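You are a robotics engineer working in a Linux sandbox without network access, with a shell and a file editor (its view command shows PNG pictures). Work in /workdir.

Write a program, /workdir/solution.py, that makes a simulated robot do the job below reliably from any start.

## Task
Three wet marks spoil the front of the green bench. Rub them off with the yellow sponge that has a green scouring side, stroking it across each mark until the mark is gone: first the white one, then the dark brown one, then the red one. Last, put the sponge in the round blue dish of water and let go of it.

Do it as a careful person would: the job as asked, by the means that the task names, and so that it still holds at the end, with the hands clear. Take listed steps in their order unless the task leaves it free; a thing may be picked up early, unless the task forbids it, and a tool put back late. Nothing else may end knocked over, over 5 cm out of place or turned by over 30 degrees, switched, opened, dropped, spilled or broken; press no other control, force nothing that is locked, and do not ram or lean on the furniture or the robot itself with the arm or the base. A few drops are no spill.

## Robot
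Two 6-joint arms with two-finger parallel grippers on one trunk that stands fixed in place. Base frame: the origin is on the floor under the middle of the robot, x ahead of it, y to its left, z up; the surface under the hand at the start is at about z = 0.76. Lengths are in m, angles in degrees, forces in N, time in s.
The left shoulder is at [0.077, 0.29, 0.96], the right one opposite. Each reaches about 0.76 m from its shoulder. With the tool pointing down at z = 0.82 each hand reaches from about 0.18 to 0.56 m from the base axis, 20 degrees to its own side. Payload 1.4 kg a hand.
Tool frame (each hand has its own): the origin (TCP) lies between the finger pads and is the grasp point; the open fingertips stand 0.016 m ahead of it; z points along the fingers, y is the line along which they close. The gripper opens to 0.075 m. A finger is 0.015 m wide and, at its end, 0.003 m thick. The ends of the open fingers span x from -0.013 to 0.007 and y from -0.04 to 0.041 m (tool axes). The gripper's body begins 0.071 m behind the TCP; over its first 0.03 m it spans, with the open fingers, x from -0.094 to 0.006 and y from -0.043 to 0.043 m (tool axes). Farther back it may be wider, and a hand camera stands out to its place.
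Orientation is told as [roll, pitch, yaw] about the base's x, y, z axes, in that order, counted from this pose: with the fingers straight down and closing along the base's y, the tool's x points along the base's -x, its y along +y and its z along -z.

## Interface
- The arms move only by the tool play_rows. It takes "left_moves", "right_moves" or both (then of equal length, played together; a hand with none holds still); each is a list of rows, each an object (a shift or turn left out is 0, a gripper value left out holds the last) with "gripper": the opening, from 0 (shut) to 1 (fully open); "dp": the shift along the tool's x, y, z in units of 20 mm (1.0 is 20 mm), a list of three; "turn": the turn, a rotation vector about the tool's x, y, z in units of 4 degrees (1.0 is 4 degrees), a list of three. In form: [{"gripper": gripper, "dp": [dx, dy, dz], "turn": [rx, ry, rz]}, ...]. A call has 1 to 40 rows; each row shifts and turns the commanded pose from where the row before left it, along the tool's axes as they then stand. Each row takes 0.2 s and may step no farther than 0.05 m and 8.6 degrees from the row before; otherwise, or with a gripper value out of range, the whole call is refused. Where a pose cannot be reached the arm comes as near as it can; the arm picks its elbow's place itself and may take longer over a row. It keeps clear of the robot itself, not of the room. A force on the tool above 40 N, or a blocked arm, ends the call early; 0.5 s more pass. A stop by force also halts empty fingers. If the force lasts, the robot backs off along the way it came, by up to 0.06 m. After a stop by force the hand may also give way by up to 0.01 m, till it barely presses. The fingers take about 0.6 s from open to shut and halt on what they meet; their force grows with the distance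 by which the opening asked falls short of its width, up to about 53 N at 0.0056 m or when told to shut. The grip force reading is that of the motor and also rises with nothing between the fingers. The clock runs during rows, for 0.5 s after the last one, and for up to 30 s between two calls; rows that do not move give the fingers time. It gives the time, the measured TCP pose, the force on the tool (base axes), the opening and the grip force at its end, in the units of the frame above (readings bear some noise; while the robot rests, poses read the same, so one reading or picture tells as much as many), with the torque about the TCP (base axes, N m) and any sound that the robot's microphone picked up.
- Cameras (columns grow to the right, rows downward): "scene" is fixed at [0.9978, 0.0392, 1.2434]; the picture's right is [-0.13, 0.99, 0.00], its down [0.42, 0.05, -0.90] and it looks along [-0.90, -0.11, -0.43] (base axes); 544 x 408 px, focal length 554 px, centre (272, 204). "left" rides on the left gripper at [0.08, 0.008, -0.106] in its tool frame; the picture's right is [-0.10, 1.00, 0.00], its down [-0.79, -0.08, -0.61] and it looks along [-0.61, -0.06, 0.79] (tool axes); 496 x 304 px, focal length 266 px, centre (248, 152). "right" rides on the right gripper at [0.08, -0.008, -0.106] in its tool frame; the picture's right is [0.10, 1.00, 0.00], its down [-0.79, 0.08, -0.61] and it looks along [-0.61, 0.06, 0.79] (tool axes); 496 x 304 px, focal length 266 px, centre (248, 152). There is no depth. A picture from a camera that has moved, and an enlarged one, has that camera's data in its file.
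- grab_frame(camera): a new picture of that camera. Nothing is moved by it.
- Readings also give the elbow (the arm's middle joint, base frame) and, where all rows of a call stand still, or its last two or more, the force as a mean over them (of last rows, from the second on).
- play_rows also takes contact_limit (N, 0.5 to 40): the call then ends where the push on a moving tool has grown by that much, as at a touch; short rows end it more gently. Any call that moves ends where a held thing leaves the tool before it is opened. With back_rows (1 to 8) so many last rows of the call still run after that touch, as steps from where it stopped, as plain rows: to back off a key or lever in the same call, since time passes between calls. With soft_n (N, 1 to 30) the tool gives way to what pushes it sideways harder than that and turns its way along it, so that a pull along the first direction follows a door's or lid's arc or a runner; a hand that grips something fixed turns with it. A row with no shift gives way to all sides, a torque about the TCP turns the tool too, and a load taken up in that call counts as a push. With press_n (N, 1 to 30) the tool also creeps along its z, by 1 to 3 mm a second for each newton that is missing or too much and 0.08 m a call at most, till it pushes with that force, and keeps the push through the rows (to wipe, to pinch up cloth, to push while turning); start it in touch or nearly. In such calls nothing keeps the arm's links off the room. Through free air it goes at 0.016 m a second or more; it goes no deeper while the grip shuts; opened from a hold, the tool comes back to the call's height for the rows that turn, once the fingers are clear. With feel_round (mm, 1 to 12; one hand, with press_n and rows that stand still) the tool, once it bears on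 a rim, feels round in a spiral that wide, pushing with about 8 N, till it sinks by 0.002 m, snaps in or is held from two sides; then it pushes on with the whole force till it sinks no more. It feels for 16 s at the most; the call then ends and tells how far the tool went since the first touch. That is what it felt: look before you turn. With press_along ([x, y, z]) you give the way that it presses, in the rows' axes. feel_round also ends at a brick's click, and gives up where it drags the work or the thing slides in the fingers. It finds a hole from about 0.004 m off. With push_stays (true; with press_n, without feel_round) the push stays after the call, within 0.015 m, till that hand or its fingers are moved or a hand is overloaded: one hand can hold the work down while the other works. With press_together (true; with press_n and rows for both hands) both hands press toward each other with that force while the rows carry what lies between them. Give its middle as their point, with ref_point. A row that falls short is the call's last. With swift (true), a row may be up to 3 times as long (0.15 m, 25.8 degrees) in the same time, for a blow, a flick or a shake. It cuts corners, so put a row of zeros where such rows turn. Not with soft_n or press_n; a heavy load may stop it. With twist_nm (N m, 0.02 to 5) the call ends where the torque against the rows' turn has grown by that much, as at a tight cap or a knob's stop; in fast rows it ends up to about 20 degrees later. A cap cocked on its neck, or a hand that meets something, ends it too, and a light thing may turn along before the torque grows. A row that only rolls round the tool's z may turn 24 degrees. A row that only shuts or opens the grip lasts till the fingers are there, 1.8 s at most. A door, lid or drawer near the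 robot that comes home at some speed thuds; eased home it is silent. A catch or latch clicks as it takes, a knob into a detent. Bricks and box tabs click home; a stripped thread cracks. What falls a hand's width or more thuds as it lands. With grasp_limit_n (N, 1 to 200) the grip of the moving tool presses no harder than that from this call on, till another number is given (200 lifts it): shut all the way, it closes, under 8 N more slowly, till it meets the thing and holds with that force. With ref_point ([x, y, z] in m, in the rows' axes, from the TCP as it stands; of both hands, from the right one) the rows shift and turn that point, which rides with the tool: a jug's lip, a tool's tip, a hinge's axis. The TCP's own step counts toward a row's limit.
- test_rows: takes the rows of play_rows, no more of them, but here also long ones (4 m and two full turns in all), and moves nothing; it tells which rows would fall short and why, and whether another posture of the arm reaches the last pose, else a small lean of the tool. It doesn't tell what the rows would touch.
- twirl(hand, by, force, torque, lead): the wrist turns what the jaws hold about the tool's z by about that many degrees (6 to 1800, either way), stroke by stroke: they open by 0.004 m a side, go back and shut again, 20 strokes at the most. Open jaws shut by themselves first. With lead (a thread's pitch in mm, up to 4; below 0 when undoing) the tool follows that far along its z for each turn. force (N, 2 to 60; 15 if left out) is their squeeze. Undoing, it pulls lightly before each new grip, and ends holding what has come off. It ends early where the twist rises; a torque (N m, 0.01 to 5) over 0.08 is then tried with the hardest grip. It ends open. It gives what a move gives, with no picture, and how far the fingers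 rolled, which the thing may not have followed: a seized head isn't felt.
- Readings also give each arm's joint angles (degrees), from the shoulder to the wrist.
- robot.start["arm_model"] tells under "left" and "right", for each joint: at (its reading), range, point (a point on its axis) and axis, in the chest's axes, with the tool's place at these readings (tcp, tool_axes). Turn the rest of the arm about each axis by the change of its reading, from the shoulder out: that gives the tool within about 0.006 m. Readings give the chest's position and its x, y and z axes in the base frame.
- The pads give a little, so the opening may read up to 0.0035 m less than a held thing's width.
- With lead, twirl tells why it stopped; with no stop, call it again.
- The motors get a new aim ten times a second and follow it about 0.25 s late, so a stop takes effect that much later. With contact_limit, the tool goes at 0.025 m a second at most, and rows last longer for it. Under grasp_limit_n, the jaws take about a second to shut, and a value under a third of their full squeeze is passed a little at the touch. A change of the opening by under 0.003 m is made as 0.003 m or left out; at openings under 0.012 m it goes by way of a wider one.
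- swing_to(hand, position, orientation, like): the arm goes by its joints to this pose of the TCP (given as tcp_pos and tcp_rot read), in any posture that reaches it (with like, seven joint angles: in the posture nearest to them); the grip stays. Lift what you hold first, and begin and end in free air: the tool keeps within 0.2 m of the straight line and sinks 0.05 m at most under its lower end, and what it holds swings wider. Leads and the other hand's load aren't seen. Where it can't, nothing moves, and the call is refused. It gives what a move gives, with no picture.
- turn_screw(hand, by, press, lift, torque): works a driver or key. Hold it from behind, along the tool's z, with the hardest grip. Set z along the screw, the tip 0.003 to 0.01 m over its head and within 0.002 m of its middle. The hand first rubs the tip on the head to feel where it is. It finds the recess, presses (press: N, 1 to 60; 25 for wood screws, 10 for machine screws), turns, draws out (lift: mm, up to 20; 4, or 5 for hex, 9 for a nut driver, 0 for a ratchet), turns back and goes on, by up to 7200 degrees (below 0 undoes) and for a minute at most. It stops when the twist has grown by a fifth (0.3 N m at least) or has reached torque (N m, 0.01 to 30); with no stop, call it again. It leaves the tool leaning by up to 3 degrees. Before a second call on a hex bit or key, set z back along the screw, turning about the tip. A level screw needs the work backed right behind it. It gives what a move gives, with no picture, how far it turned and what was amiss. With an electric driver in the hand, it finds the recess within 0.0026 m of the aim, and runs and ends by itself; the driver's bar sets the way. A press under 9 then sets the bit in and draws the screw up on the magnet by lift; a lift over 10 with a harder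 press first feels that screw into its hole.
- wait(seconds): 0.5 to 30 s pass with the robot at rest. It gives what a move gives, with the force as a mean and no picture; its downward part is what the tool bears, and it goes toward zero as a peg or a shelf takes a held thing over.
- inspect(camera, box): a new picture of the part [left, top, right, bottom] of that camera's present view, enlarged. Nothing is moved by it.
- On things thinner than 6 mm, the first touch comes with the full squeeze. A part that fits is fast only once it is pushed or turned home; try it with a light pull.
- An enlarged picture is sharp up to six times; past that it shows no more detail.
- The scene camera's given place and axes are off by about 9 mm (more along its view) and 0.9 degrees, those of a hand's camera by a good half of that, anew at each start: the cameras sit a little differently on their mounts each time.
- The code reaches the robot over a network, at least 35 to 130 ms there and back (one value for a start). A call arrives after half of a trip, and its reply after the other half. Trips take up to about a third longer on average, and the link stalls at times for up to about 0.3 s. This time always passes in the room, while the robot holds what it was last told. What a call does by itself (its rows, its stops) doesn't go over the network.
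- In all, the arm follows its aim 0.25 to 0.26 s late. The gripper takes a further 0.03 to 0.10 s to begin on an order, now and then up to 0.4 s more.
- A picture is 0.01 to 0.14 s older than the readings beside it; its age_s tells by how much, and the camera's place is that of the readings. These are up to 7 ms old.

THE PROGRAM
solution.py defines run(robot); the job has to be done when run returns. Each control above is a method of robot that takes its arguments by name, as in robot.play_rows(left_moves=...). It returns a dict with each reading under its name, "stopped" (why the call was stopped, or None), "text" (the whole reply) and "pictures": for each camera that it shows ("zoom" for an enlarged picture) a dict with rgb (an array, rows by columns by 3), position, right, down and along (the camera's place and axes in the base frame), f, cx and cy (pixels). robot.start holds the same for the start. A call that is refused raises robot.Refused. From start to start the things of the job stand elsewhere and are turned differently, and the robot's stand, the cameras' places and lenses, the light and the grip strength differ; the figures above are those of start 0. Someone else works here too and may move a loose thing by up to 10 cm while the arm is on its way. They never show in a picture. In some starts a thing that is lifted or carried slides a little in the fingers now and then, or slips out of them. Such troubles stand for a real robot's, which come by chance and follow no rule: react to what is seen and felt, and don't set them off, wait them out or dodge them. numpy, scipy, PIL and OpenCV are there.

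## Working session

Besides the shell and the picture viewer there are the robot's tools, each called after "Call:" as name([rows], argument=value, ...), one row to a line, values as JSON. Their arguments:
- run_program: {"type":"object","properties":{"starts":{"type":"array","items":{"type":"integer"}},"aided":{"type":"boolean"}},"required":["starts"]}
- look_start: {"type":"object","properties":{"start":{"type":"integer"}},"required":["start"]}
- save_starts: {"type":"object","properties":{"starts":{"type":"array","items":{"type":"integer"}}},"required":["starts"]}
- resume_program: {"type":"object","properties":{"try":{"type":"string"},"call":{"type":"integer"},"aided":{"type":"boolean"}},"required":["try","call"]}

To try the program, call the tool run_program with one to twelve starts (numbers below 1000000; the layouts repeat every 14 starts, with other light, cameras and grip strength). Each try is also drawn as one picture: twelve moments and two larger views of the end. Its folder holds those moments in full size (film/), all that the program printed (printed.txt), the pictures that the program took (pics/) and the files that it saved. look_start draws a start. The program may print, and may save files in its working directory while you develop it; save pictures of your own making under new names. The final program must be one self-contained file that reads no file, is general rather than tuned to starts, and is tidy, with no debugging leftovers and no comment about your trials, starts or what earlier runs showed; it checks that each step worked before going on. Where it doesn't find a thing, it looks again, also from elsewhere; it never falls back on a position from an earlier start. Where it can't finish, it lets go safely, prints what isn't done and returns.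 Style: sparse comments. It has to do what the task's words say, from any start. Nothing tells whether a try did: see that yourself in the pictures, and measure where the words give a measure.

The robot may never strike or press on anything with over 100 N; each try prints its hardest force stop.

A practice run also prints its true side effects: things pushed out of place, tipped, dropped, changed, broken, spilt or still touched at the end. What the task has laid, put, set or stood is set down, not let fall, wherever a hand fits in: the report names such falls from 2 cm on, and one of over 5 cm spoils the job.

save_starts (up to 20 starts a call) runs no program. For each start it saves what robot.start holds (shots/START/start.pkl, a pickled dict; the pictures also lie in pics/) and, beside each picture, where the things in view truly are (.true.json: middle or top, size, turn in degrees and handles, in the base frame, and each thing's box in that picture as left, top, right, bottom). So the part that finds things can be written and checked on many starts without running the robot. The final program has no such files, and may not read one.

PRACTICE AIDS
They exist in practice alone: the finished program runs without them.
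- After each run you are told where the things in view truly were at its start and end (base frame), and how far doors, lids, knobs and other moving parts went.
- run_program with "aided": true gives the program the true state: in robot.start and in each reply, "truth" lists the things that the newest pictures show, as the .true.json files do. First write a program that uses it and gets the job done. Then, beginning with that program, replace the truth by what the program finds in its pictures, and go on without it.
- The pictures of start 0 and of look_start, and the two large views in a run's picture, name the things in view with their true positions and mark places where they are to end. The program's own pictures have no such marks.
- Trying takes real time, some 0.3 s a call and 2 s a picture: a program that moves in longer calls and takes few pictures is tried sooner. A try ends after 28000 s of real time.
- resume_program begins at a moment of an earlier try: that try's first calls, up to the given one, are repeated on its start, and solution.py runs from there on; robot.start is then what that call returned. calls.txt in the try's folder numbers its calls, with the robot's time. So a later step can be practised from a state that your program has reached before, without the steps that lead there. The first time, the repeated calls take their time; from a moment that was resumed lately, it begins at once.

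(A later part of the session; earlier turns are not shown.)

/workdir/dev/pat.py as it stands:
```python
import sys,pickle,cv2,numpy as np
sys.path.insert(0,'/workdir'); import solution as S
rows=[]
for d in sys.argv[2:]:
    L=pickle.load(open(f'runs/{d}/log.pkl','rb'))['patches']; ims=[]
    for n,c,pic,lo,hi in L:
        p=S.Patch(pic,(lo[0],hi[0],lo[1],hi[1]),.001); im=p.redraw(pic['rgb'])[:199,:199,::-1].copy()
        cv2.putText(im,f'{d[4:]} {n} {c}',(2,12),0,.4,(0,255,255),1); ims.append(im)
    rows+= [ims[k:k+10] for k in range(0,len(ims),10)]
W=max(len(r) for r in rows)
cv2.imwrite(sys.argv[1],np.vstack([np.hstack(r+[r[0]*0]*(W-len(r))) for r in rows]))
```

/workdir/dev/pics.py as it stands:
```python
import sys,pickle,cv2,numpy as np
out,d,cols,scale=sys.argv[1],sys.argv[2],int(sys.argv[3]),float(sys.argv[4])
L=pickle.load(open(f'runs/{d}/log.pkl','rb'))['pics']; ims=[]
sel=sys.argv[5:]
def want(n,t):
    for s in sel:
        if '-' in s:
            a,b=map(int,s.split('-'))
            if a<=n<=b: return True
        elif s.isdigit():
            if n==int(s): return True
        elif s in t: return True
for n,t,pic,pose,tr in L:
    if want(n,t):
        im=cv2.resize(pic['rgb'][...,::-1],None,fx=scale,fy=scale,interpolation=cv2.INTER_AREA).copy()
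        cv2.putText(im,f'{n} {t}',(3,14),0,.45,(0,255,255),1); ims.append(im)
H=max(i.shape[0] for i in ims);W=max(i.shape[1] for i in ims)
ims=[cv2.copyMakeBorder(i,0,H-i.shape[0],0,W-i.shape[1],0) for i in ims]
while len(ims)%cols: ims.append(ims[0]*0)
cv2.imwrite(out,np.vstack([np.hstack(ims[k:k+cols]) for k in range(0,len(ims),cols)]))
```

```bash
cd /workdir; grep -h END runs/010*/log.txt; grep -E "pick|share" runs/010_start2/log.txt | head -3 | cut -c1-250; echo; grep -E "STOP|TROUBLE|share|lay down|pick|overlap|release|gripped|lost|EXTRA|touch" runs/010_start5/log.txt | tail -62 | head -24 | cut -c1-330; echo; grep -E "remains|DISH" runs/010_start{0,1,4,5,8}/log.txt | sed 's/array//g; s/runs.010_//; s/.log.txt//' | cut -c1-220
```

```text
[512 495.9] END [] 1 917
[269 280.9] END [] 0 534
[42 47.8] END ['white', 'brown', 'red', 'dish'] 16 62
[457 507.8] END [] 0 846
[300 320.1] END ['dish'] 16 558
[382 414.0] END [] 0 694
[8 7.6] share [('sponge', 'right', 0.0, 0.0), ('white', 'right', 0.0, 0.0), ('brown', 'right', 0.35, 0.0), ('red', 'right', 0.0, 0.0), ('dish', 'right', 0.0, 15.08)]
[12 14.1] pick right flat [0.3402 0.1444 0.7755] 141.05801475625387 -0.05500000000000001 [  0.3402   0.1444   0.7825   0.     -40.     141.058 ]
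[12 14.1] share [('sponge', 'right', 0.0, 0.0), ('white', 'right', 0.0, 0.0), ('brown', 'right', 0.35, 0.0), ('red', 'right', 0.0, 0.0), ('dish', 'right', 0.0, 15.08)]

[98 99.2] overlap 0.75 10.8 0.0294
[110 110.6] touch left [  0.5905  -0.0061   0.7843  -4.5    -40.2    -31.1   ] err [ 0.0041 -0.0042  0.0184] 0.0297 11.2 sponge [0.59, -0.009, 0.778] zs [0.766 0.765 0.767 0.768] rel [ 0.0011 -0.0027 -0.0063] dish-sponge [-0.125 -0.202]
[130 133.0] touch left [  0.5855  -0.0181   0.7857  -4.7    -39.9    -31.5   ] err [ 0.0033 -0.0023  0.0169] 0.0294 11.0 sponge [0.586, -0.019, 0.778] zs [0.766 0.765 0.768 0.768] rel [ 0.0009 -0.0005 -0.0077] dish-sponge [-0.121 -0.192]
[152 157.1] touch left [  0.5871  -0.0316   0.7859  -4.7    -40.     -31.    ] err [ 0.0025 -0.0055  0.019 ] 0.0294 11.2 sponge [0.587, -0.035, 0.778] zs [0.766 0.765 0.768 0.768] rel [ 0.0017 -0.003  -0.0079] dish-sponge [-0.122 -0.176]
[165 172.8] share [('red', 'left', 0.0, 0.0), ('dish', 'right', 0.0, 1.57)]
[166 172.8] overlap 0.79 10.7 0.0294
[178 184.0] touch left [  0.4589   0.0477   0.7808  -4.5    -39.9    -32.8   ] err [ 0.0053 -0.0037  0.0153] 0.0297 11.6 sponge [0.459, 0.047, 0.777] zs [0.764 0.765 0.767 0.766] rel [ 0.0005 -0.0005 -0.0038] dish-sponge [ 0.006 -0.258]
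[198 206.4] touch left [  0.4417   0.0692   0.7796  -4.5    -39.9    -32.5   ] err [ 0.0056 -0.0028  0.0133] 0.0297 12.5 sponge [0.442, 0.067, 0.777] zs [0.764 0.765 0.766 0.766] rel [ 0.0014 -0.0017 -0.0026] dish-sponge [ 0.023 -0.278]
[218 228.9] touch left [  0.4303   0.0374   0.7814  -4.7    -39.8    -32.8   ] err [ 0.0048 -0.0019  0.0137] 0.0297 11.7 sponge [0.431, 0.036, 0.777] zs [0.765 0.765 0.767 0.766] rel [ 0.0013 -0.0008 -0.0044] dish-sponge [ 0.034 -0.247]
[239 252.6] touch left [  0.4317   0.0342   0.78    -4.9    -40.2    -32.5   ] err [ 0.0056 -0.004   0.0162] 0.0297 12.4 sponge [0.432, 0.033, 0.777] zs [0.764 0.765 0.766 0.766] rel [ 0.0009 -0.0009 -0.003 ] dish-sponge [ 0.033 -0.244]
[252 268.9] share [('dish', 'right', 0.0, 1.57)]
[253 272.3] lay down [  0.4389   0.004    0.78    -4.7    -38.5      0.1078]
[259 278.8] touch left [  0.4427   0.0012   0.7821  -5.8    -39.8      0.6   ] err [ 0.0038 -0.0028  0.0169] 0.0297 12.4 sponge [0.442, 0.0, 0.777] zs [0.764 0.765 0.767 0.766] rel [-0.0007 -0.0012 -0.0051] dish-sponge [ 0.023 -0.211]
[261 279.9] release left [  0.4415   0.0006   0.7829  -5.7    -39.7      0.4   ] err [ 0.0026 -0.0034  0.0072] 0.0297 11.5 sponge [0.442, 0.0, 0.777] zs [0.764 0.764 0.767 0.766] rel [ 0.0005 -0.0006 -0.0059] dish-sponge [ 0.023 -0.211]
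[265 288.2] EXTRA {'heard': 'thud'}
[268 292.2] pick right flat [0.3387 0.1934 0.7755] -7.334204535940525 -0.009999999999999998 [  0.3387   0.1934   0.7825   0.     -30.      -7.3342]
[268 292.2] TROUBLE the sponge lay badly for taking
[268 292.2] share [('sponge', 'right', 0.0, 0.0), ('dish', 'right', 0.0, 1.57)]
[272 296.6] pick right flat [0.3338 0.1878 0.7755] -7.771383691748732 -0.004999999999999998 [  0.3338   0.1878   0.7825   0.     -30.      -7.7714]
[272 296.6] TROUBLE the sponge lay badly for taking
[272 296.6] share [('sponge', 'right', 0.0, 0.0), ('dish', 'right', 0.0, 1.57)]
[274 298.3] pick right flat [0.3335 0.1876 0.7755] -7.99790038541034 -0.004999999999999998 [  0.3335   0.1876   0.7825   0.     -30.      -7.9979]
[274 298.3] TROUBLE the sponge lay badly for taking
[274 298.3] share [('sponge', 'right', 0.0, 0.0), ('dish', 'right', 0.0, 1.57)]

start0:[53 52.9] remains [(18, ([ 0.0015, -0.032 ])), (6, ([-0.0097, -0.0305])), (6, ([-0.0102,  0.0048]))] 2749 False
start0:[73 71.9] remains [(4, ([-0.0037, -0.0109]))] 107 False
start0:[93 90.0] remains [] 15 False
start0:[120 114.9] remains [(413, ([0.0057, 0.0187]))] 2130 True
start0:[142 138.0] remains [] 482 False
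start0:[163 160.7] remains [] 0 False
start0:[190 187.5] remains [(151, ([-0.0085, -0.0388])), (76, ([-0.0183,  0.0146])), (63, ([-0.0097, -0.0259])), (46, ([-0.0011, -0.0064]))] 2051 True
start0:[214 210.2] remains [(238, ([-0.0203, -0.0192]))] 763 True
start0:[238 232.9] remains [(417, ([-0.0255, -0.0238]))] 539 True
start0:[262 256.1] remains [(510, ([-0.0308, -0.0264]))] 602 True
start0:[286 278.8] remains [(862, ([-0.0405, -0.0268]))] 936 True
start0:[310 301.3] remains [(806, ([-0.0383, -0.0277]))] 719 True
start0:[334 324.1] remains [(419, ([-0.0266, -0.0276])), (337, ([-0.0531, -0.0289]))] 584 True
start0:[363 355.2] remains [(345, ([-0.0392, -0.0196])), (23, ([-0.0596, -0.008 ]))] 362 True
start0:[385 376.1] remains [(286, ([-0.054 ,  0.0025])), (44, ([-0.0221, -0.0147]))] 769 True
start0:[407 397.0] remains [(77, ([-0.028 , -0.0152]))] 387 True
start0:[429 417.8] remains [(70, ([-0.0371, -0.0104]))] 40 False
start0:[451 438.6] remains [(42, ([-0.0432, -0.0114]))] 15 False
start0:[473 459.4] remains [] 0 False
start0:[502 483.0] DISH MOVED [0.368, -0.169, 0.787] [0.371, -0.173, 0.787]
start1:[59 58.4] remains [(60, ([-0.0348, -0.0114])), (34, ([ 0.019 , -0.0445])), (10, ([ 0.    , -0.0385]))] 3524 False
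start1:[80 80.0] remains [] 154 False
start1:[102 102.8] remains [] 0 False
start1:[128 129.3] remains [] 2295 False
start1:[149 151.9] remains [] 13 False
start1:[178 181.2] remains [(69, ([0.0385, 0.0167]))] 2173 False
start1:[198 203.1] remains [(57, ([-0.0083,  0.0017]))] 312 False
start1:[219 226.0] remains [] 85 False
start1:[240 249.1] remains [] 0 False
start1:[263 270.6] DISH MOVED [0.351, -0.161, 0.787] [0.356, -0.156, 0.787]
start4:[55 58.0] remains [(28, ([-0.0048, -0.0291])), (21, ([-0.0192,  0.017 ])), (12, ([-0.0118, -0.0196])), (9, ([ 0.011, -0.025]))] 2307 False
start4:[76 78.5] remains [] 461 False
start4:[96 99.4] remains [(8, ([-0.0141, -0.0815]))] 930 False
start4:[120 123.2] remains [] 280 False
start4:[142 148.1] remains [] 0 False
start4:[203 222.6] remains [(609, ([ 0.005, -0.015])), (4, ([0.0395, 0.0155]))] 2804 True
start4:[225 246.8] remains [] 1465 False
start4:[248 271.9] remains [] 199 False
start4:[270 296.1] remains [] 0 False
start4:[296 324.6] remains [(141, ([ 0.0255, -0.0043])), (51, ([ 0.0395, -0.02  ]))] 2016 True
start4:[316 348.0] remains [] 342 False
start4:[337 373.5] remains [(26, ([-0.0134,  0.0029]))] 52 False
start4:[358 398.0] remains [(27, ([-0.0056,  0.0071]))] 101 False
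start4:[378 421.3] remains [(46, ([-0.0061,  0.0002]))] 111 False
start4:[398 444.5] remains [] 69 False
start4:[418 468.1] remains [] 0 False
start4:[447 495.1] DISH MOVED [0.498, -0.307, 0.787] [0.503, -0.307, 0.787]
start5:[56 58.3] remains [(25, ([-0.0058, -0.0318]))] 2611 False
start5:[76 77.8] remains [(7, ([ 0.0041, -0.0263])), (5, ([-0.0015, -0.0217]))] 79 False
start5:[97 99.2] remains [] 40 False
start5:[123 126.7] remains [] 1949 False
start5:[143 148.8] remains [] 117 False
start5:[165 172.8] remains [] 0 False
start5:[191 200.1] remains [(74, ([-0.0128,  0.0184])), (41, ([-0.023 , -0.0146]))] 1664 True
start5:[211 222.6] remains [(41, ([-0.0102, -0.0332]))] 129 False
start5:[231 245.4] remains [] 63 False
start5:[252 268.9] remains [] 0 False
start8:[54 56.0] remains [(20, ([-0.0017, -0.0297]))] 2707 False
start8:[75 76.8] remains [] 56 False
start8:[97 98.2] remains [] 0 False
start8:[164 173.5] remains [] 2906 False
start8:[186 197.9] remains [(6, ([0.0565, 0.0054]))] 73 False
start8:[207 220.9] remains [] 44 False
start8:[230 246.0] remains [(7, ([0.041 , 0.0539]))] 10 False
start8:[253 270.6] remains [(27, ([-0.0259, -0.0625]))] 230 False
start8:[274 294.9] remains [(42, ([0.0114, 0.0021])), (31, ([ 0.0159, -0.0083]))] 419 False
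start8:[297 320.6] remains [] 243 False
start8:[327 351.9] remains [(15, ([ 0.0145, -0.0207]))] 1945 False
start8:[349 377.0] remains [] 86 False
start8:[372 400.7] DISH MOVED [0.502, -0.302, 0.787] [0.506, -0.302, 0.787]
```

```bash
cd /workdir && python - <<'E'
import re
s=open('dev/pat.py').read().replace("f'{d[4:]} {n} {c}'","f'{d[9:]}: {n}'").replace("range(0,len(ims),10)","range(0,len(ims),12)").replace("k:k+10","k:k+12").replace("ims.append(im)","ims.append(cv2.resize(im,(160,160),interpolation=cv2.INTER_AREA))")
open('dev/pat.py','w').write(s)
E
python dev/pat.py dev/t.png 010_start0 010_start1 010_start4 010_start5 010_start8
```

```text
(no output)
```

View /workdir/dev/t.png

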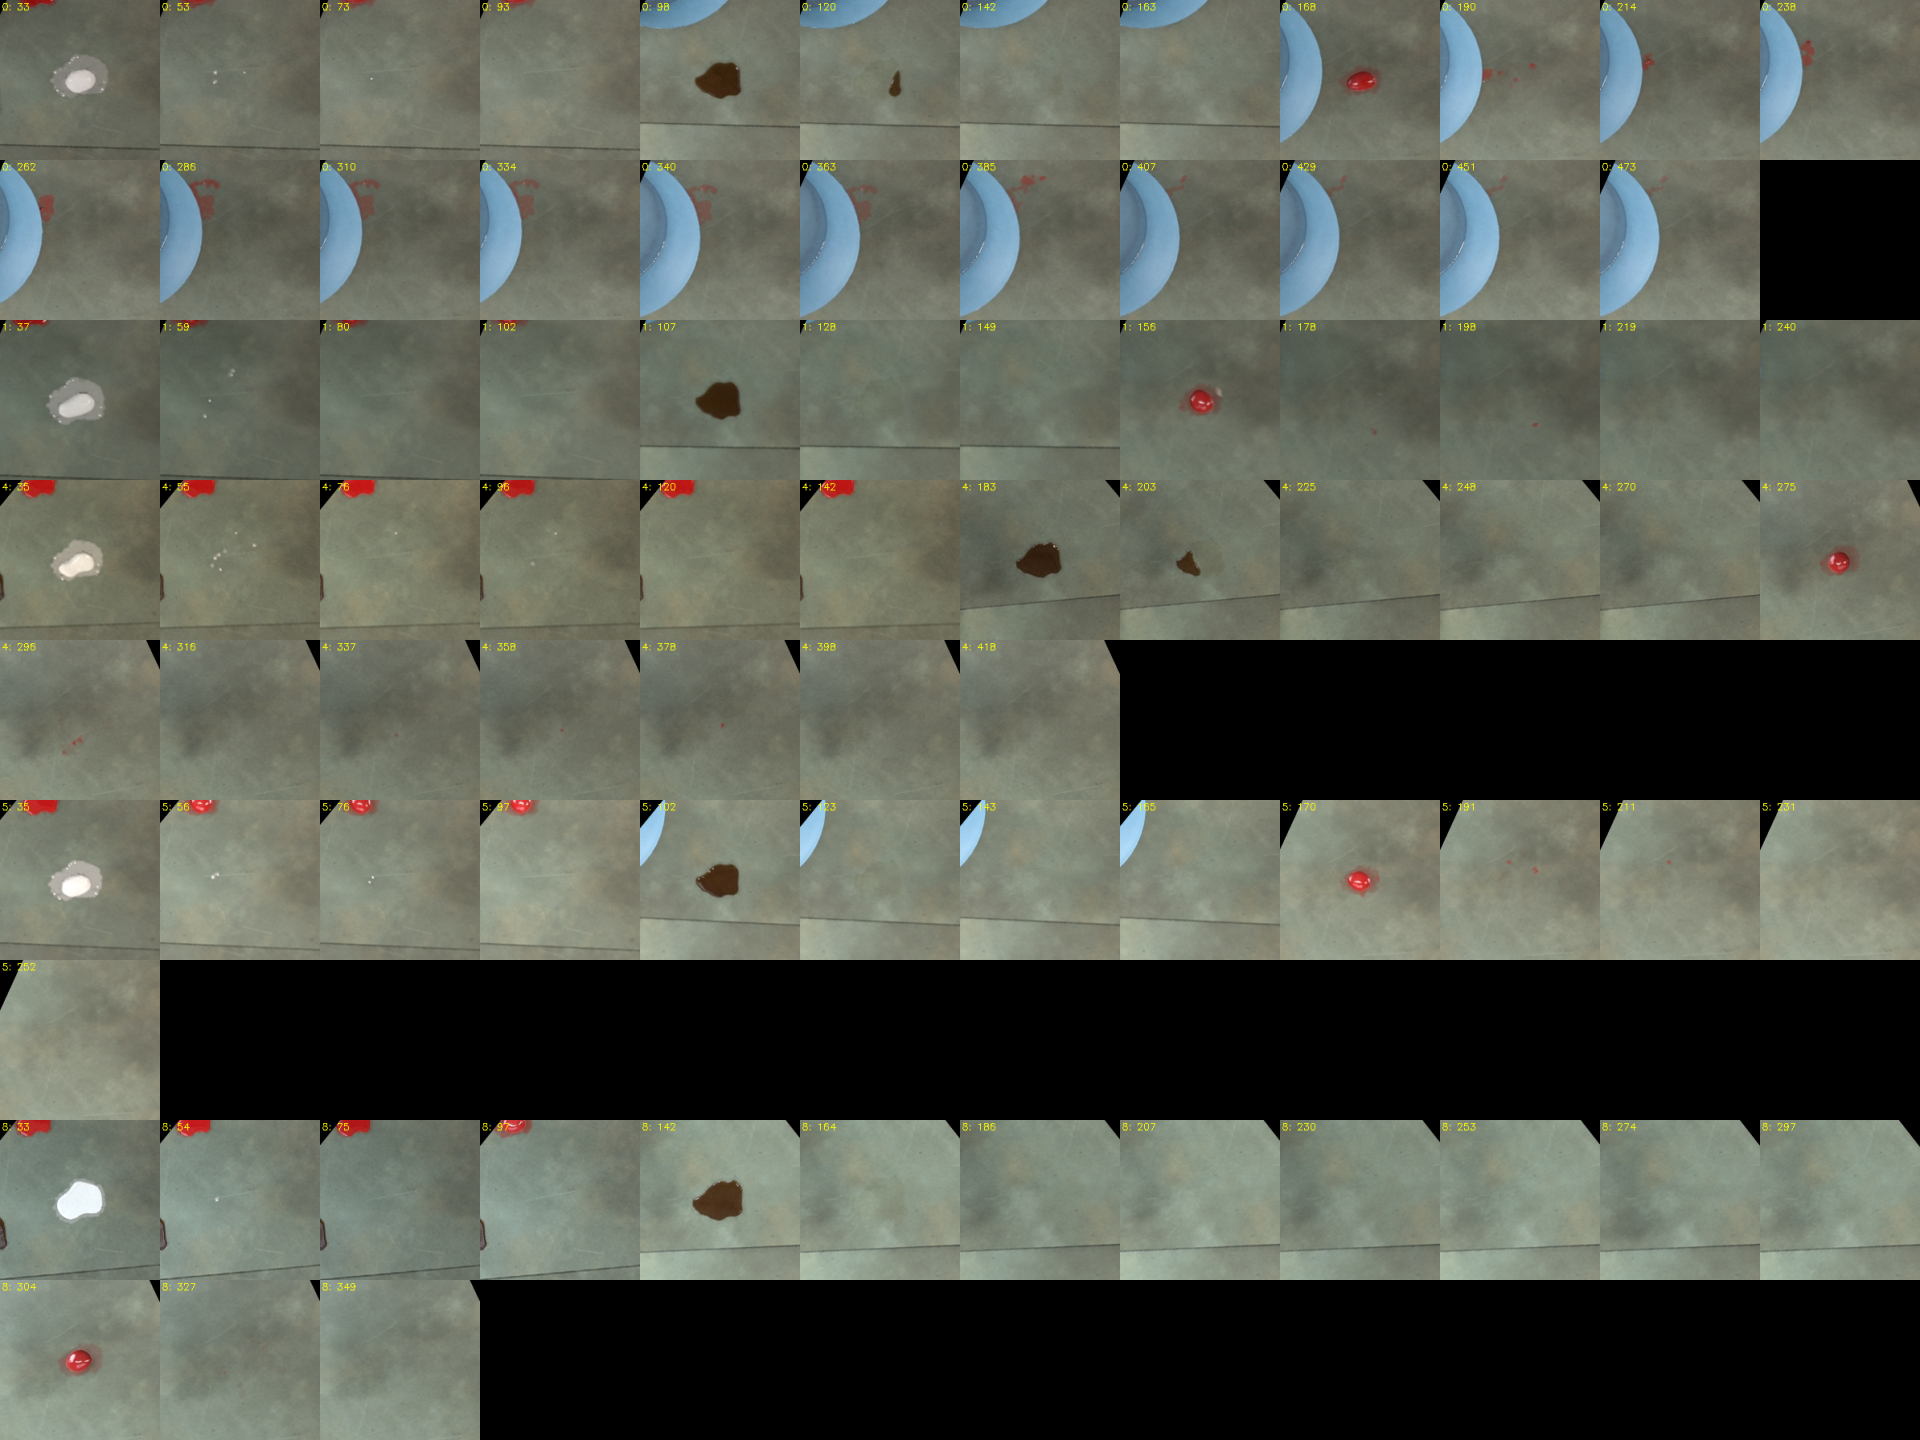

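```bash
cd /workdir && grep -v EXTRA runs/010_start5/log.txt | awk -F'[][ ]' '$2>=253 && $2<=268' | cut -c1-260; sed -n '255,270p' runs/010_start5/calls.txt; for s in 0 1 4 8; do echo; tail -22 runs/010_start$s/log.txt | grep -E "stow|hover|touch|release|lowering|DISH" | cut -c1-290; done; ls runs/010_start5/film; python dev/pics.py dev/t2.png 010_start5 4 0.8 253-272;  python dev/pics.py dev/t3.png 010_start1 4 0.8 243-270
```

```text
[253 272.3] lay down [  0.4389   0.004    0.78    -4.7    -38.5      0.1078]
[256 276.8] lowering 0.7896 0.00639999999999985 0.006899999999999906 [-1.4, -0.6, 2.2]
[257 277.8] lowering 0.7859 0.011699999999999933 0.00639999999999985 [-0.8, 0.2, 5.0]
[258 278.8] lowering 0.7821 0.016899999999999915 0.00639999999999985 [-2.8, 3.2, 5.9]
[259 278.8] touch left [  0.4427   0.0012   0.7821  -5.8    -39.8      0.6   ] err [ 0.0038 -0.0028  0.0169] 0.0297 12.4 sponge [0.442, 0.0, 0.777] zs [0.764 0.765 0.767 0.766] rel [-0.0007 -0.0012 -0.0051] dish-sponge [ 0.023 -0.211]
[261 279.9] release left [  0.4415   0.0006   0.7829  -5.7    -39.7      0.4   ] err [ 0.0026 -0.0034  0.0072] 0.0297 11.5 sponge [0.442, 0.0, 0.777] zs [0.764 0.764 0.767 0.766] rel [ 0.0005 -0.0006 -0.0059] dish-sponge [ 0.023 -0.211]
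[268 292.2] pick right flat [0.3387 0.1934 0.7755] -7.334204535940525 -0.009999999999999998 [  0.3387   0.1934   0.7825   0.     -30.      -7.3342]
[268 292.2] TROUBLE the sponge lay badly for taking
[268 292.2] share [('sponge', 'right', 0.0, 0.0), ('dish', 'right', 0.0, 1.57)]
255 275.8 s play_rows
256 276.8 s play_rows
257 277.8 s play_rows
258 278.8 s play_rows
259 278.9 s grab_frame
260 279.9 s play_rows
261 280.0 s grab_frame
262 281.6 s play_rows
263 283.8 s play_rows
264 284.8 s play_rows
265 288.2 s play_rows
266 291.2 s play_rows
267 292.2 s play_rows
268 292.3 s grab_frame
269 293.8 s play_rows
270 295.6 s play_rows

[482 469.5] hover left [  0.352   -0.1817   0.8639   5.2    -36.4    -59.    ] err [ 0.009  -0.0003 -0.0154] 0.029 10.6 sponge [0.356, -0.18, 0.843] zs [0.854 0.834 0.833 0.832] rel [ 0.0006  0.0043 -0.0209] dish-sponge [0.012 0.012]
[484 470.8] stow [ 0.3789 -0.1602  0.814 ] [ 0.3789 -0.1602  0.814 ] [ 0.3783 -0.1737  0.8621]
[485 470.8] hover left [  0.3685  -0.1618   0.8743   5.1    -37.2    -58.3   ] err [ 0.0073 -0.0019 -0.0138] 0.029 10.4 sponge [0.37, -0.162, 0.854] zs [0.84  0.845 0.843 0.844] rel [ 0.001   0.0012 -0.0203] dish-sponge [-0.002 -0.006]
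[487 472.0] stow [ 0.379  -0.1602  0.814 ] [ 0.379  -0.1602  0.814 ] [ 0.3756 -0.1495  0.8617]
[488 472.0] hover left [  0.3685  -0.1483   0.8739   5.3    -37.2    -58.7   ] err [ 0.0067 -0.0019 -0.0126] 0.029 10.7 sponge [0.37, -0.149, 0.854] zs [0.854 0.845 0.843 0.844] rel [ 0.0014  0.0009 -0.0199] dish-sponge [-0.002 -0.019]
[491 473.6] stow [ 0.379  -0.1603  0.814 ] [ 0.379  -0.1603  0.814 ] [ 0.3833 -0.169   0.8602]
[492 473.6] hover left [  0.3718  -0.1589   0.8724   4.9    -37.5    -58.9   ] err [ 0.0078 -0.0021 -0.0026] 0.029 10.7 sponge [0.374, -0.158, 0.854] zs [0.853 0.843 0.842 0.843] rel [ 0.0004  0.0023 -0.0184] dish-sponge [-0.006 -0.01 ]
[495 475.3] stow [ 0.3791 -0.1603  0.814 ] [ 0.3791 -0.1603  0.814 ] [ 0.3794 -0.1625  0.861 ]
[496 475.3] hover left [  0.3682  -0.1519   0.8732   5.     -37.4    -58.8   ] err [ 0.0077 -0.0026 -0.0127] 0.029 10.7 sponge [0.371, -0.151, 0.854] zs [0.854 0.844 0.843 0.844] rel [ 0.0007  0.0029 -0.0192] dish-sponge [-0.003 -0.017]
[498 479.2] lowering 0.8171 0.002680000000000682 0.002680000000000571 [-0.4, -1.0, 2.2]
[499 480.1] lowering 0.8081 0.002680000000000682 0.002680000000000571 [-2.8, 3.9, 2.3]
[500 481.1] lowering 0.8012 0.004780000000000673 0.002680000000000571 [-1.5, 1.1, 1.7]
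[501 482.1] lowering 0.798 0.0105800000000007 0.002680000000000571 [-0.6, 0.8, 3.8]
[502 483.0] DISH MOVED [0.368, -0.169, 0.787] [0.371, -0.173, 0.787]
[502 483.0] lowering 0.7964 0.017980000000000662 0.002680000000000571 [-1.7, 1.3, 5.8]
[503 483.0] touch left [  0.3745  -0.1616   0.7964   5.3    -41.2    -58.9   ] err [ 0.014  -0.0123  0.018 ] 0.0293 11.2 sponge [0.377, -0.161, 0.781] zs [0.769 0.77  0.769 0.771] rel [ 0.0008  0.0025 -0.0154] dish-sponge [-0.006 -0.012]
[505 484.2] release left [  0.3741  -0.161    0.797    5.3    -40.9    -59.    ] err [ 0.0136 -0.0117  0.0033] 0.0293 11.4 sponge [0.377, -0.16, 0.781] zs [0.769 0.77  0.768 0.771] rel [ 0.0006  0.003  -0.016 ] dish-sponge [-0.006 -0.013]

[246 258.1] stow [ 0.364  -0.1808  0.814 ] [ 0.364  -0.1808  0.814 ] [ 0.3635 -0.1949  0.8604]
[247 258.1] hover left [  0.3393  -0.172    0.8862 -10.2    -43.2    -59.4   ] err [-0.002   0.0019 -0.0001] 0.0291 10.8 sponge [0.357, -0.156, 0.852] zs [0.862 0.839 0.845 0.844] rel [-0.0048  0.0234 -0.0342] dish-sponge [-0.006 -0.005]
[250 260.1] stow [ 0.364  -0.1809  0.814 ] [ 0.364  -0.1809  0.814 ] [ 0.3591 -0.1848  0.8587]
[251 260.1] hover left [  0.3387  -0.1587   0.8845  -9.9    -42.2    -59.4   ] err [-0.0048  0.0005 -0.0124] 0.0291 10.6 sponge [0.353, -0.144, 0.85] zs [0.858 0.837 0.843 0.841] rel [-0.0054  0.0198 -0.0345] dish-sponge [-0.002 -0.017]
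[253 261.1] stow [ 0.3641 -0.1808  0.814 ] [ 0.3641 -0.1808  0.814 ] [ 0.3654 -0.1799  0.8595]
[254 261.1] hover left [  0.3455  -0.1538   0.8853 -10.1    -42.7    -58.8   ] err [-0.0029  0.0015 -0.0134] 0.0291 10.7 sponge [0.36, -0.139, 0.85] zs [0.86  0.838 0.844 0.842] rel [-0.0051  0.0201 -0.0353] dish-sponge [-0.009 -0.022]
[256 265.0] lowering 0.8315 0.0028199999999998226 0.0014199999999997548 [-0.7, -0.1, 2.8]
[257 266.0] lowering 0.8229 0.0032199999999997786 0.0014199999999997548 [0.7, -0.5, 2.4]
[258 267.0] lowering 0.8169 0.006219999999999781 0.0014199999999997548 [-0.8, 0.5, 2.9]
[259 267.9] lowering 0.8137 0.012019999999999809 0.0014199999999997548 [-0.9, 1.1, 3.7]
[260 267.9] touch left [  0.349   -0.1599   0.8137  -9.9    -45.6    -59.1   ] err [ 0.0006 -0.0046  0.012 ] 0.0291 11.4 sponge [0.365, -0.144, 0.782] zs [0.793 0.783 0.773 0.774] rel [-0.0054  0.0219 -0.0317] dish-sponge [-0.014 -0.017]
[262 269.0] release left [  0.349   -0.1592   0.8146 -10.1    -45.4    -59.1   ] err [ 0.0006 -0.0039  0.0023] 0.0291 11.1 sponge [0.365, -0.144, 0.782] zs [0.793 0.783 0.773 0.774] rel [-0.0048  0.0215 -0.0326] dish-sponge [-0.014 -0.017]
[263 270.6] DISH MOVED [0.351, -0.161, 0.787] [0.356, -0.156, 0.787]

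[427 479.0] hover right [  0.5047  -0.3185   0.8601  -3.7    -34.7     -1.9   ] err [-0.0031 -0.0009 -0.0028] 0.031 11.9 sponge [0.507, -0.318, 0.858] zs [0.848 0.845 0.846 0.847] rel [ 0.0023  0.0006 -0.0021] dish-sponge [-0.011  0.011]
[429 480.5] stow [ 0.5072 -0.3013  0.814 ] [ 0.5072 -0.3013  0.814 ] [ 0.4803 -0.2939  0.861 ]
[430 480.5] hover right [  0.4965  -0.3048   0.8634  -3.5    -35.7     -2.3   ] err [-0.0006 -0.0021 -0.0023] 0.031 12.4 sponge [0.499, -0.306, 0.861] zs [0.851 0.848 0.848 0.85 ] rel [ 0.0025 -0.0011 -0.0024] dish-sponge [-0.003 -0.001]
[433 483.1] stow [ 0.507  -0.3013  0.814 ] [ 0.507  -0.3013  0.814 ] [ 0.5099 -0.2951  0.8623]
[434 483.1] hover right [  0.5227  -0.3117   0.8647  -3.6    -36.4     -2.4   ] err [-0.0012 -0.      0.0037] 0.031 12.0 sponge [0.525, -0.311, 0.863] zs [0.854 0.874 0.849 0.853] rel [ 0.0023  0.0008 -0.0017] dish-sponge [-0.029  0.004]
[436 484.2] stow [ 0.507  -0.3013  0.814 ] [ 0.507  -0.3013  0.814 ] [ 0.5392 -0.316   0.861 ]
[437 484.2] hover right [  0.521   -0.3186   0.8634  -3.9    -36.      -2.    ] err [-0.0001 -0.0007  0.0042] 0.031 12.1 sponge [0.524, -0.318, 0.862] zs [0.852 0.873 0.849 0.851] rel [ 0.003   0.0007 -0.0014] dish-sponge [-0.028  0.011]
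[440 486.8] stow [ 0.5072 -0.3016  0.814 ] [ 0.5072 -0.3016  0.814 ] [ 0.5343 -0.2823  0.8587]
[441 486.8] hover right [  0.4886  -0.3049   0.8611  -3.4    -35.5     -2.1   ] err [-0.0002 -0.0033 -0.0026] 0.031 12.2 sponge [0.491, -0.306, 0.859] zs [0.849 0.846 0.846 0.848] rel [ 0.0024 -0.001  -0.0021] dish-sponge [ 0.005 -0.001]
[443 490.9] lowering 0.7999 0.00539999999999996 0.005699999999999927 [-1.9, -0.7, 3.1]
[444 492.0] lowering 0.7912 0.005699999999999927 0.00539999999999996 [0.9, -0.5, 2.9]
[445 493.0] lowering 0.7832 0.006699999999999928 0.00539999999999996 [-0.5, -1.1, 3.2]
[446 494.1] lowering 0.7793 0.011799999999999922 0.00539999999999996 [-1.4, 0.1, 4.8]
[447 495.1] DISH MOVED [0.498, -0.307, 0.787] [0.503, -0.307, 0.787]
[447 495.1] lowering 0.7769 0.018399999999999972 0.00539999999999996 [-0.7, -1.0, 6.0]
[448 495.1] touch right [  0.5023  -0.304    0.7769  -3.2    -39.6     -2.4   ] err [ 0.0135 -0.0024  0.0184] 0.0312 12.7 sponge [0.505, -0.305, 0.78] zs [0.769 0.767 0.768 0.769] rel [ 0.0027 -0.0009  0.0031] dish-sponge [-0.002 -0.002]
[450 496.5] release right [  0.5007  -0.304    0.7786  -3.2    -39.2     -2.4   ] err [ 0.0119 -0.0024  0.0071] 0.0312 13.1 sponge [0.504, -0.305, 0.781] zs [0.77  0.767 0.768 0.77 ] rel [ 0.0033 -0.0009  0.0024] dish-sponge [-0.001 -0.002]

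[359 390.0] stow [ 0.514  -0.3566  0.814 ] [ 0.514  -0.3566  0.814 ] [ 0.5203 -0.3463  0.8591]
[360 390.0] hover right [  0.5039  -0.2987   0.8713  -5.2    -42.9      0.1   ] err [ 0.0023  0.0214 -0.0144] 0.0315 9.9 sponge [0.508, -0.298, 0.859] zs [0.85  0.848 0.845 0.849] rel [ 0.0041  0.0007 -0.0123] dish-sponge [-0.007 -0.004]
[362 391.4] stow [ 0.5138 -0.3564  0.814 ] [ 0.5138 -0.3564  0.814 ] [ 0.5204 -0.363   0.864 ]
[363 391.4] hover right [  0.5012  -0.3104   0.8762  -5.8    -43.7      0.1   ] err [ 0.0058  0.0199 -0.0109] 0.0315 10.0 sponge [0.505, -0.31, 0.864] zs [0.855 0.852 0.875 0.855] rel [ 0.0038  0.0004 -0.0122] dish-sponge [-0.004  0.008]
[365 392.5] stow [ 0.5141 -0.3559  0.814 ] [ 0.5141 -0.3559  0.814 ] [ 0.5119 -0.3608  0.8601]
[366 392.5] hover right [  0.494   -0.3063   0.8723  -5.1    -43.3      0.2   ] err [ 0.0052  0.0174 -0.0113] 0.0315 9.8 sponge [0.498, -0.308, 0.861] zs [0.851 0.849 0.846 0.85 ] rel [ 0.004  -0.0017 -0.0113] dish-sponge [0.003 0.006]
[368 396.6] lowering 0.8103 -0.0026799999999995716 -0.0018799999999995487 [-0.5, 0.4, 3.1]
[369 397.6] lowering 0.8021 -0.0018799999999995487 -0.0026799999999995716 [-0.1, -0.1, 1.8]
[370 398.7] lowering 0.7941 -0.0008799999999995478 -0.0026799999999995716 [0.7, -1.3, 3.3]
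[371 399.7] lowering 0.7896 0.0036200000000004007 -0.0026799999999995716 [-4.4, -0.5, 6.7]
[372 400.7] DISH MOVED [0.502, -0.302, 0.787] [0.506, -0.302, 0.787]
[372 400.7] lowering 0.7875 0.010520000000000418 -0.0026799999999995716 [-2.3, -2.0, 5.6]
[373 400.7] touch right [  0.5091  -0.3003   0.7875  -5.1    -47.       0.6   ] err [0.0203 0.0234 0.0105] 0.0318 10.7 sponge [0.513, -0.303, 0.781] zs [0.77  0.769 0.768 0.769] rel [ 0.0039 -0.0027 -0.0065] dish-sponge [-0.006  0.001]
[375 402.1] release right [  0.5077  -0.3009   0.7904  -5.1    -46.7      0.6   ] err [0.0189 0.0228 0.0002] 0.0315 10.8 sponge [0.512, -0.303, 0.782] zs [0.772 0.769 0.767 0.771] rel [ 0.0043 -0.0021 -0.0084] dish-sponge [-0.005  0.001]
00_0s.png
01_24s.png
02_41s.png
03_64s.png
04_80s.png
05_103s.png
06_124s.png
07_156s.png
08_185s.png
09_230s.png
10_272s.png
11_320s.png
```

View /workdir/dev/t2.png

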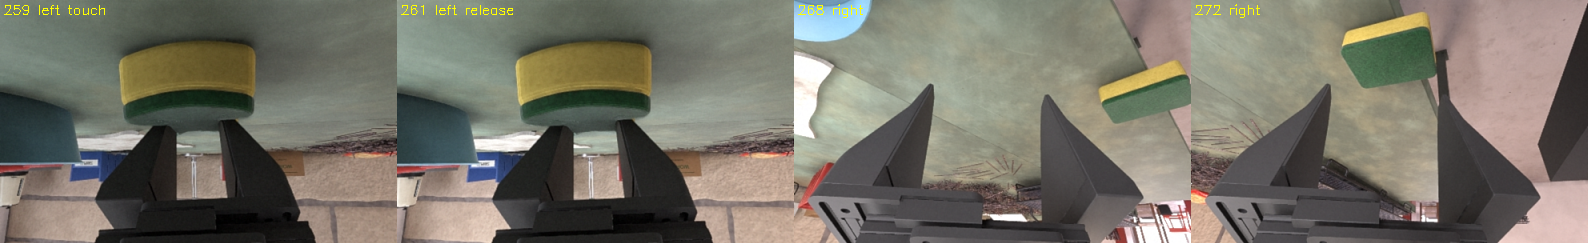

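View /workdir/dev/t3.png

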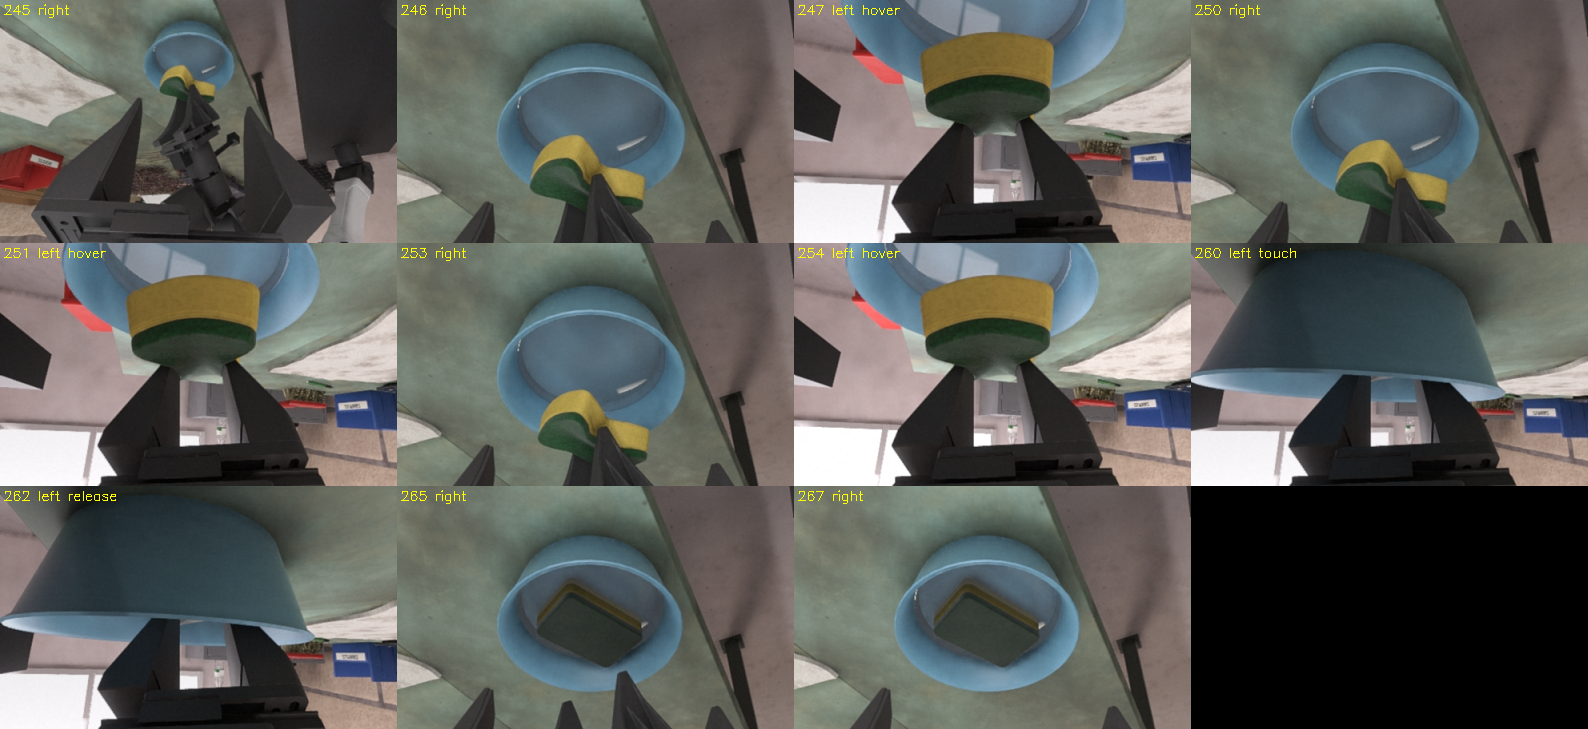

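```bash
cd /workdir && ls && wc -l src/* && cat build.py && cat src/a_head.py
```

```text
build.py
dev
pics
runs
shots
solution.py
src
start0
  129 src/a_head.py
  338 src/b_vision.py
  171 src/c_arm.py
  468 src/d_job.py
   41 src/z_dev.py
 1147 total
import sys,re
final='--final' in sys.argv
parts=['a_head','b_vision','c_arm','d_job']+([] if final else ['z_dev'])
s=''
for n in parts:
    s=s.rstrip('\n')+('\n\n\n' if s else '')+open(f'/workdir/src/{n}.py').read().lstrip('\n')
if final: s=''.join(l for l in s.splitlines(True) if not l.rstrip().endswith('# dev'))
for f in [a for a in sys.argv[1:] if a.endswith('.py')]: s+='\n\n'+open(f).read()
compile(s,'solution.py','exec')
open('/workdir/solution.py','w').write(s.rstrip('\n')+'\n')
print(len(s.splitlines()),'lines')
"""Rub three wet marks off the bench with the sponge, then leave the sponge in the dish.

One hand holds the sponge, leaning outward for reach. The other hand's camera watches
from a fixed place, so sponge and target are compared in the same view.
"""
from itertools import product

import cv2
import numpy as np
from scipy.optimize import least_squares
from scipy.spatial.transform import Rotation

BENCH_Z = 0.76
AREA = (0.18, 0.80, -0.52, 0.52)
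ORDER = ("white", "brown", "red")
SPONGE = (0.0945, 0.0622, 0.031)
SCOURER = 0.0064
DISH_RIM, DISH_FOOT, DISH_HEIGHT = 0.087, 0.070, 0.054
EYE = np.array([0.08, 0.0, -0.106])
FINGERTIPS = np.array([[0.005, -0.04, 0.016], [0.005, 0.04, 0.016]])
GRIP_Z = BENCH_Z + 0.0225
SQUEEZE = 0.4
PRESS = 0.011
TILTS = (20, 30, 40)
LAG_LIMIT = 0.025

# Balls (x, y, z, radius in the tool frame) round the parts of the hand that hang low
HAND = np.array([[0.087, 0, -0.115, 0.018], [0.04, 0, -0.1, 0.01], [-0.015, 0, -0.075, 0.025]])
# Camera place and the points it looks at, for the left hand; mirrored for the right
SURVEY = (((0.2, 0.22, 1.12), ((0.42, 0.17, BENCH_Z), (0.55, 0.03, BENCH_Z))),
          ((0.33, 0.2, 1.15), ((0.5, 0.3, BENCH_Z), (0.65, 0.12, BENCH_Z), (0.42, 0.0, BENCH_Z))),
          ((0.2, 0.38, 1.1), ((0.35, 0.3, BENCH_Z), (0.6, 0.35, BENCH_Z), (0.5, 0.05, BENCH_Z))))
# Places of the watching camera: back from, aside of and above what it watches
WATCH_FROM = ((0.16, 0.27, 0.35), (0.08, 0.3, 0.33), (0.0, 0.31, 0.33), (0.26, 0.25, 0.3))
# Stages of the grasp: ahead of and above the sponge's middle
APPROACH = ((-0.1, 0.09), (-0.08, 0.05), (-0.073, 0.014), (-0.04, 0.01), (0.0, 0.007))
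# Ends of the strokes: ahead and left of the mark's middle
STROKES = np.array([(30, 0), (-30, 0), (30, 0), (-30, 0), (0, 0), (0, 35), (0, -35), (0, 20), (0, 0)]) / 1000
TOOL_DOWN = np.diag([-1.0, 1.0, -1.0])


class Trouble(Exception):
    """A step went wrong and may be tried again."""


# ---------------------------------------------------------------- geometry

def turn(roll=0.0, pitch=0.0, yaw=0.0):
    return Rotation.from_euler("xyz", [roll, pitch, yaw], degrees=True).as_matrix()


def angles(matrix):
    return Rotation.from_matrix(matrix).as_euler("xyz", degrees=True)


def stance(place, z, heading, tilt):
    """A tool pose as [x, y, z, roll, pitch, yaw], leaning outward by tilt."""
    return np.array([place[0], place[1], z, 0.0, -tilt, heading])


def tool_axes(pose):
    return turn(*pose[3:]) @ TOOL_DOWN


def shifted(pose, ahead=0.0, left=0.0, up=0.0):
    return pose + np.r_[turn(yaw=pose[5]) @ [ahead, left, up], 0, 0, 0]


def bearing(v):
    return np.degrees(np.arctan2(v[1], v[0]))


def wrap(angle, period=360):
    return (angle + period / 2) % period - period / 2


def apart(a, b):
    return np.linalg.norm(np.asarray(a)[..., :2] - np.asarray(b)[..., :2], axis=-1)


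def at_height(p, z):
    return np.array([p[0], p[1], z])


def project(pic, points):
    d = np.asarray(points, float) - pic["position"]
    depth = np.maximum(d @ pic["along"], 1e-3)
    return np.stack([pic["cx"] + pic["f"] * (d @ pic["right"]) / depth,
                     pic["cy"] + pic["f"] * (d @ pic["down"]) / depth], -1)


def ray(pic, uv):
    return pic["along"] + ((uv[0] - pic["cx"]) * pic["right"]
                           + (uv[1] - pic["cy"]) * pic["down"]) / pic["f"]


def on_level(origin, direction, z):
    return origin + direction * (z - origin[2]) / min(direction[2], -1e-3)


def in_area(p):
    return AREA[0] < p[0] < AREA[1] and AREA[2] < p[1] < AREA[3]


def rounded_slab(low, high, low_edge, high_edge, corner=0.0078):
    points = []
    for z, edge, inward in ((low, low_edge, 1), (high, high_edge, -1)):
        for b in np.radians([0, 45, 90]):
            radius = corner - edge * (1 - np.sin(b))
            for k, (sx, sy) in enumerate(((1, 1), (-1, 1), (-1, -1), (1, -1))):
                for a in np.radians([0, 30, 60, 90]) + k * np.pi / 2:
                    points.append([sx * (SPONGE[0] / 2 - corner) + radius * np.cos(a),
                                   sy * (SPONGE[1] / 2 - corner) + radius * np.sin(a),
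                                   z + inward * edge * (1 - np.cos(b))])
    return np.array(points)


def circle(radius, z=0.0, n=48):
    a = np.linspace(0, 2 * np.pi, n, endpoint=False)
    return np.c_[radius * np.cos(a), radius * np.sin(a), np.full(n, z)]


SEAM = SPONGE[2] / 2 - SCOURER
WHOLE = rounded_slab(-SPONGE[2] / 2, SPONGE[2] / 2, 0.0035, 0.001)
GREEN_PART = rounded_slab(SEAM, SPONGE[2] / 2, 0.0001, 0.001)
YELLOW_PART = rounded_slab(-SPONGE[2] / 2, SEAM, 0.0035, 0.0001)
DISH = np.r_[circle(DISH_RIM), circle(DISH_FOOT, -DISH_HEIGHT)]
```

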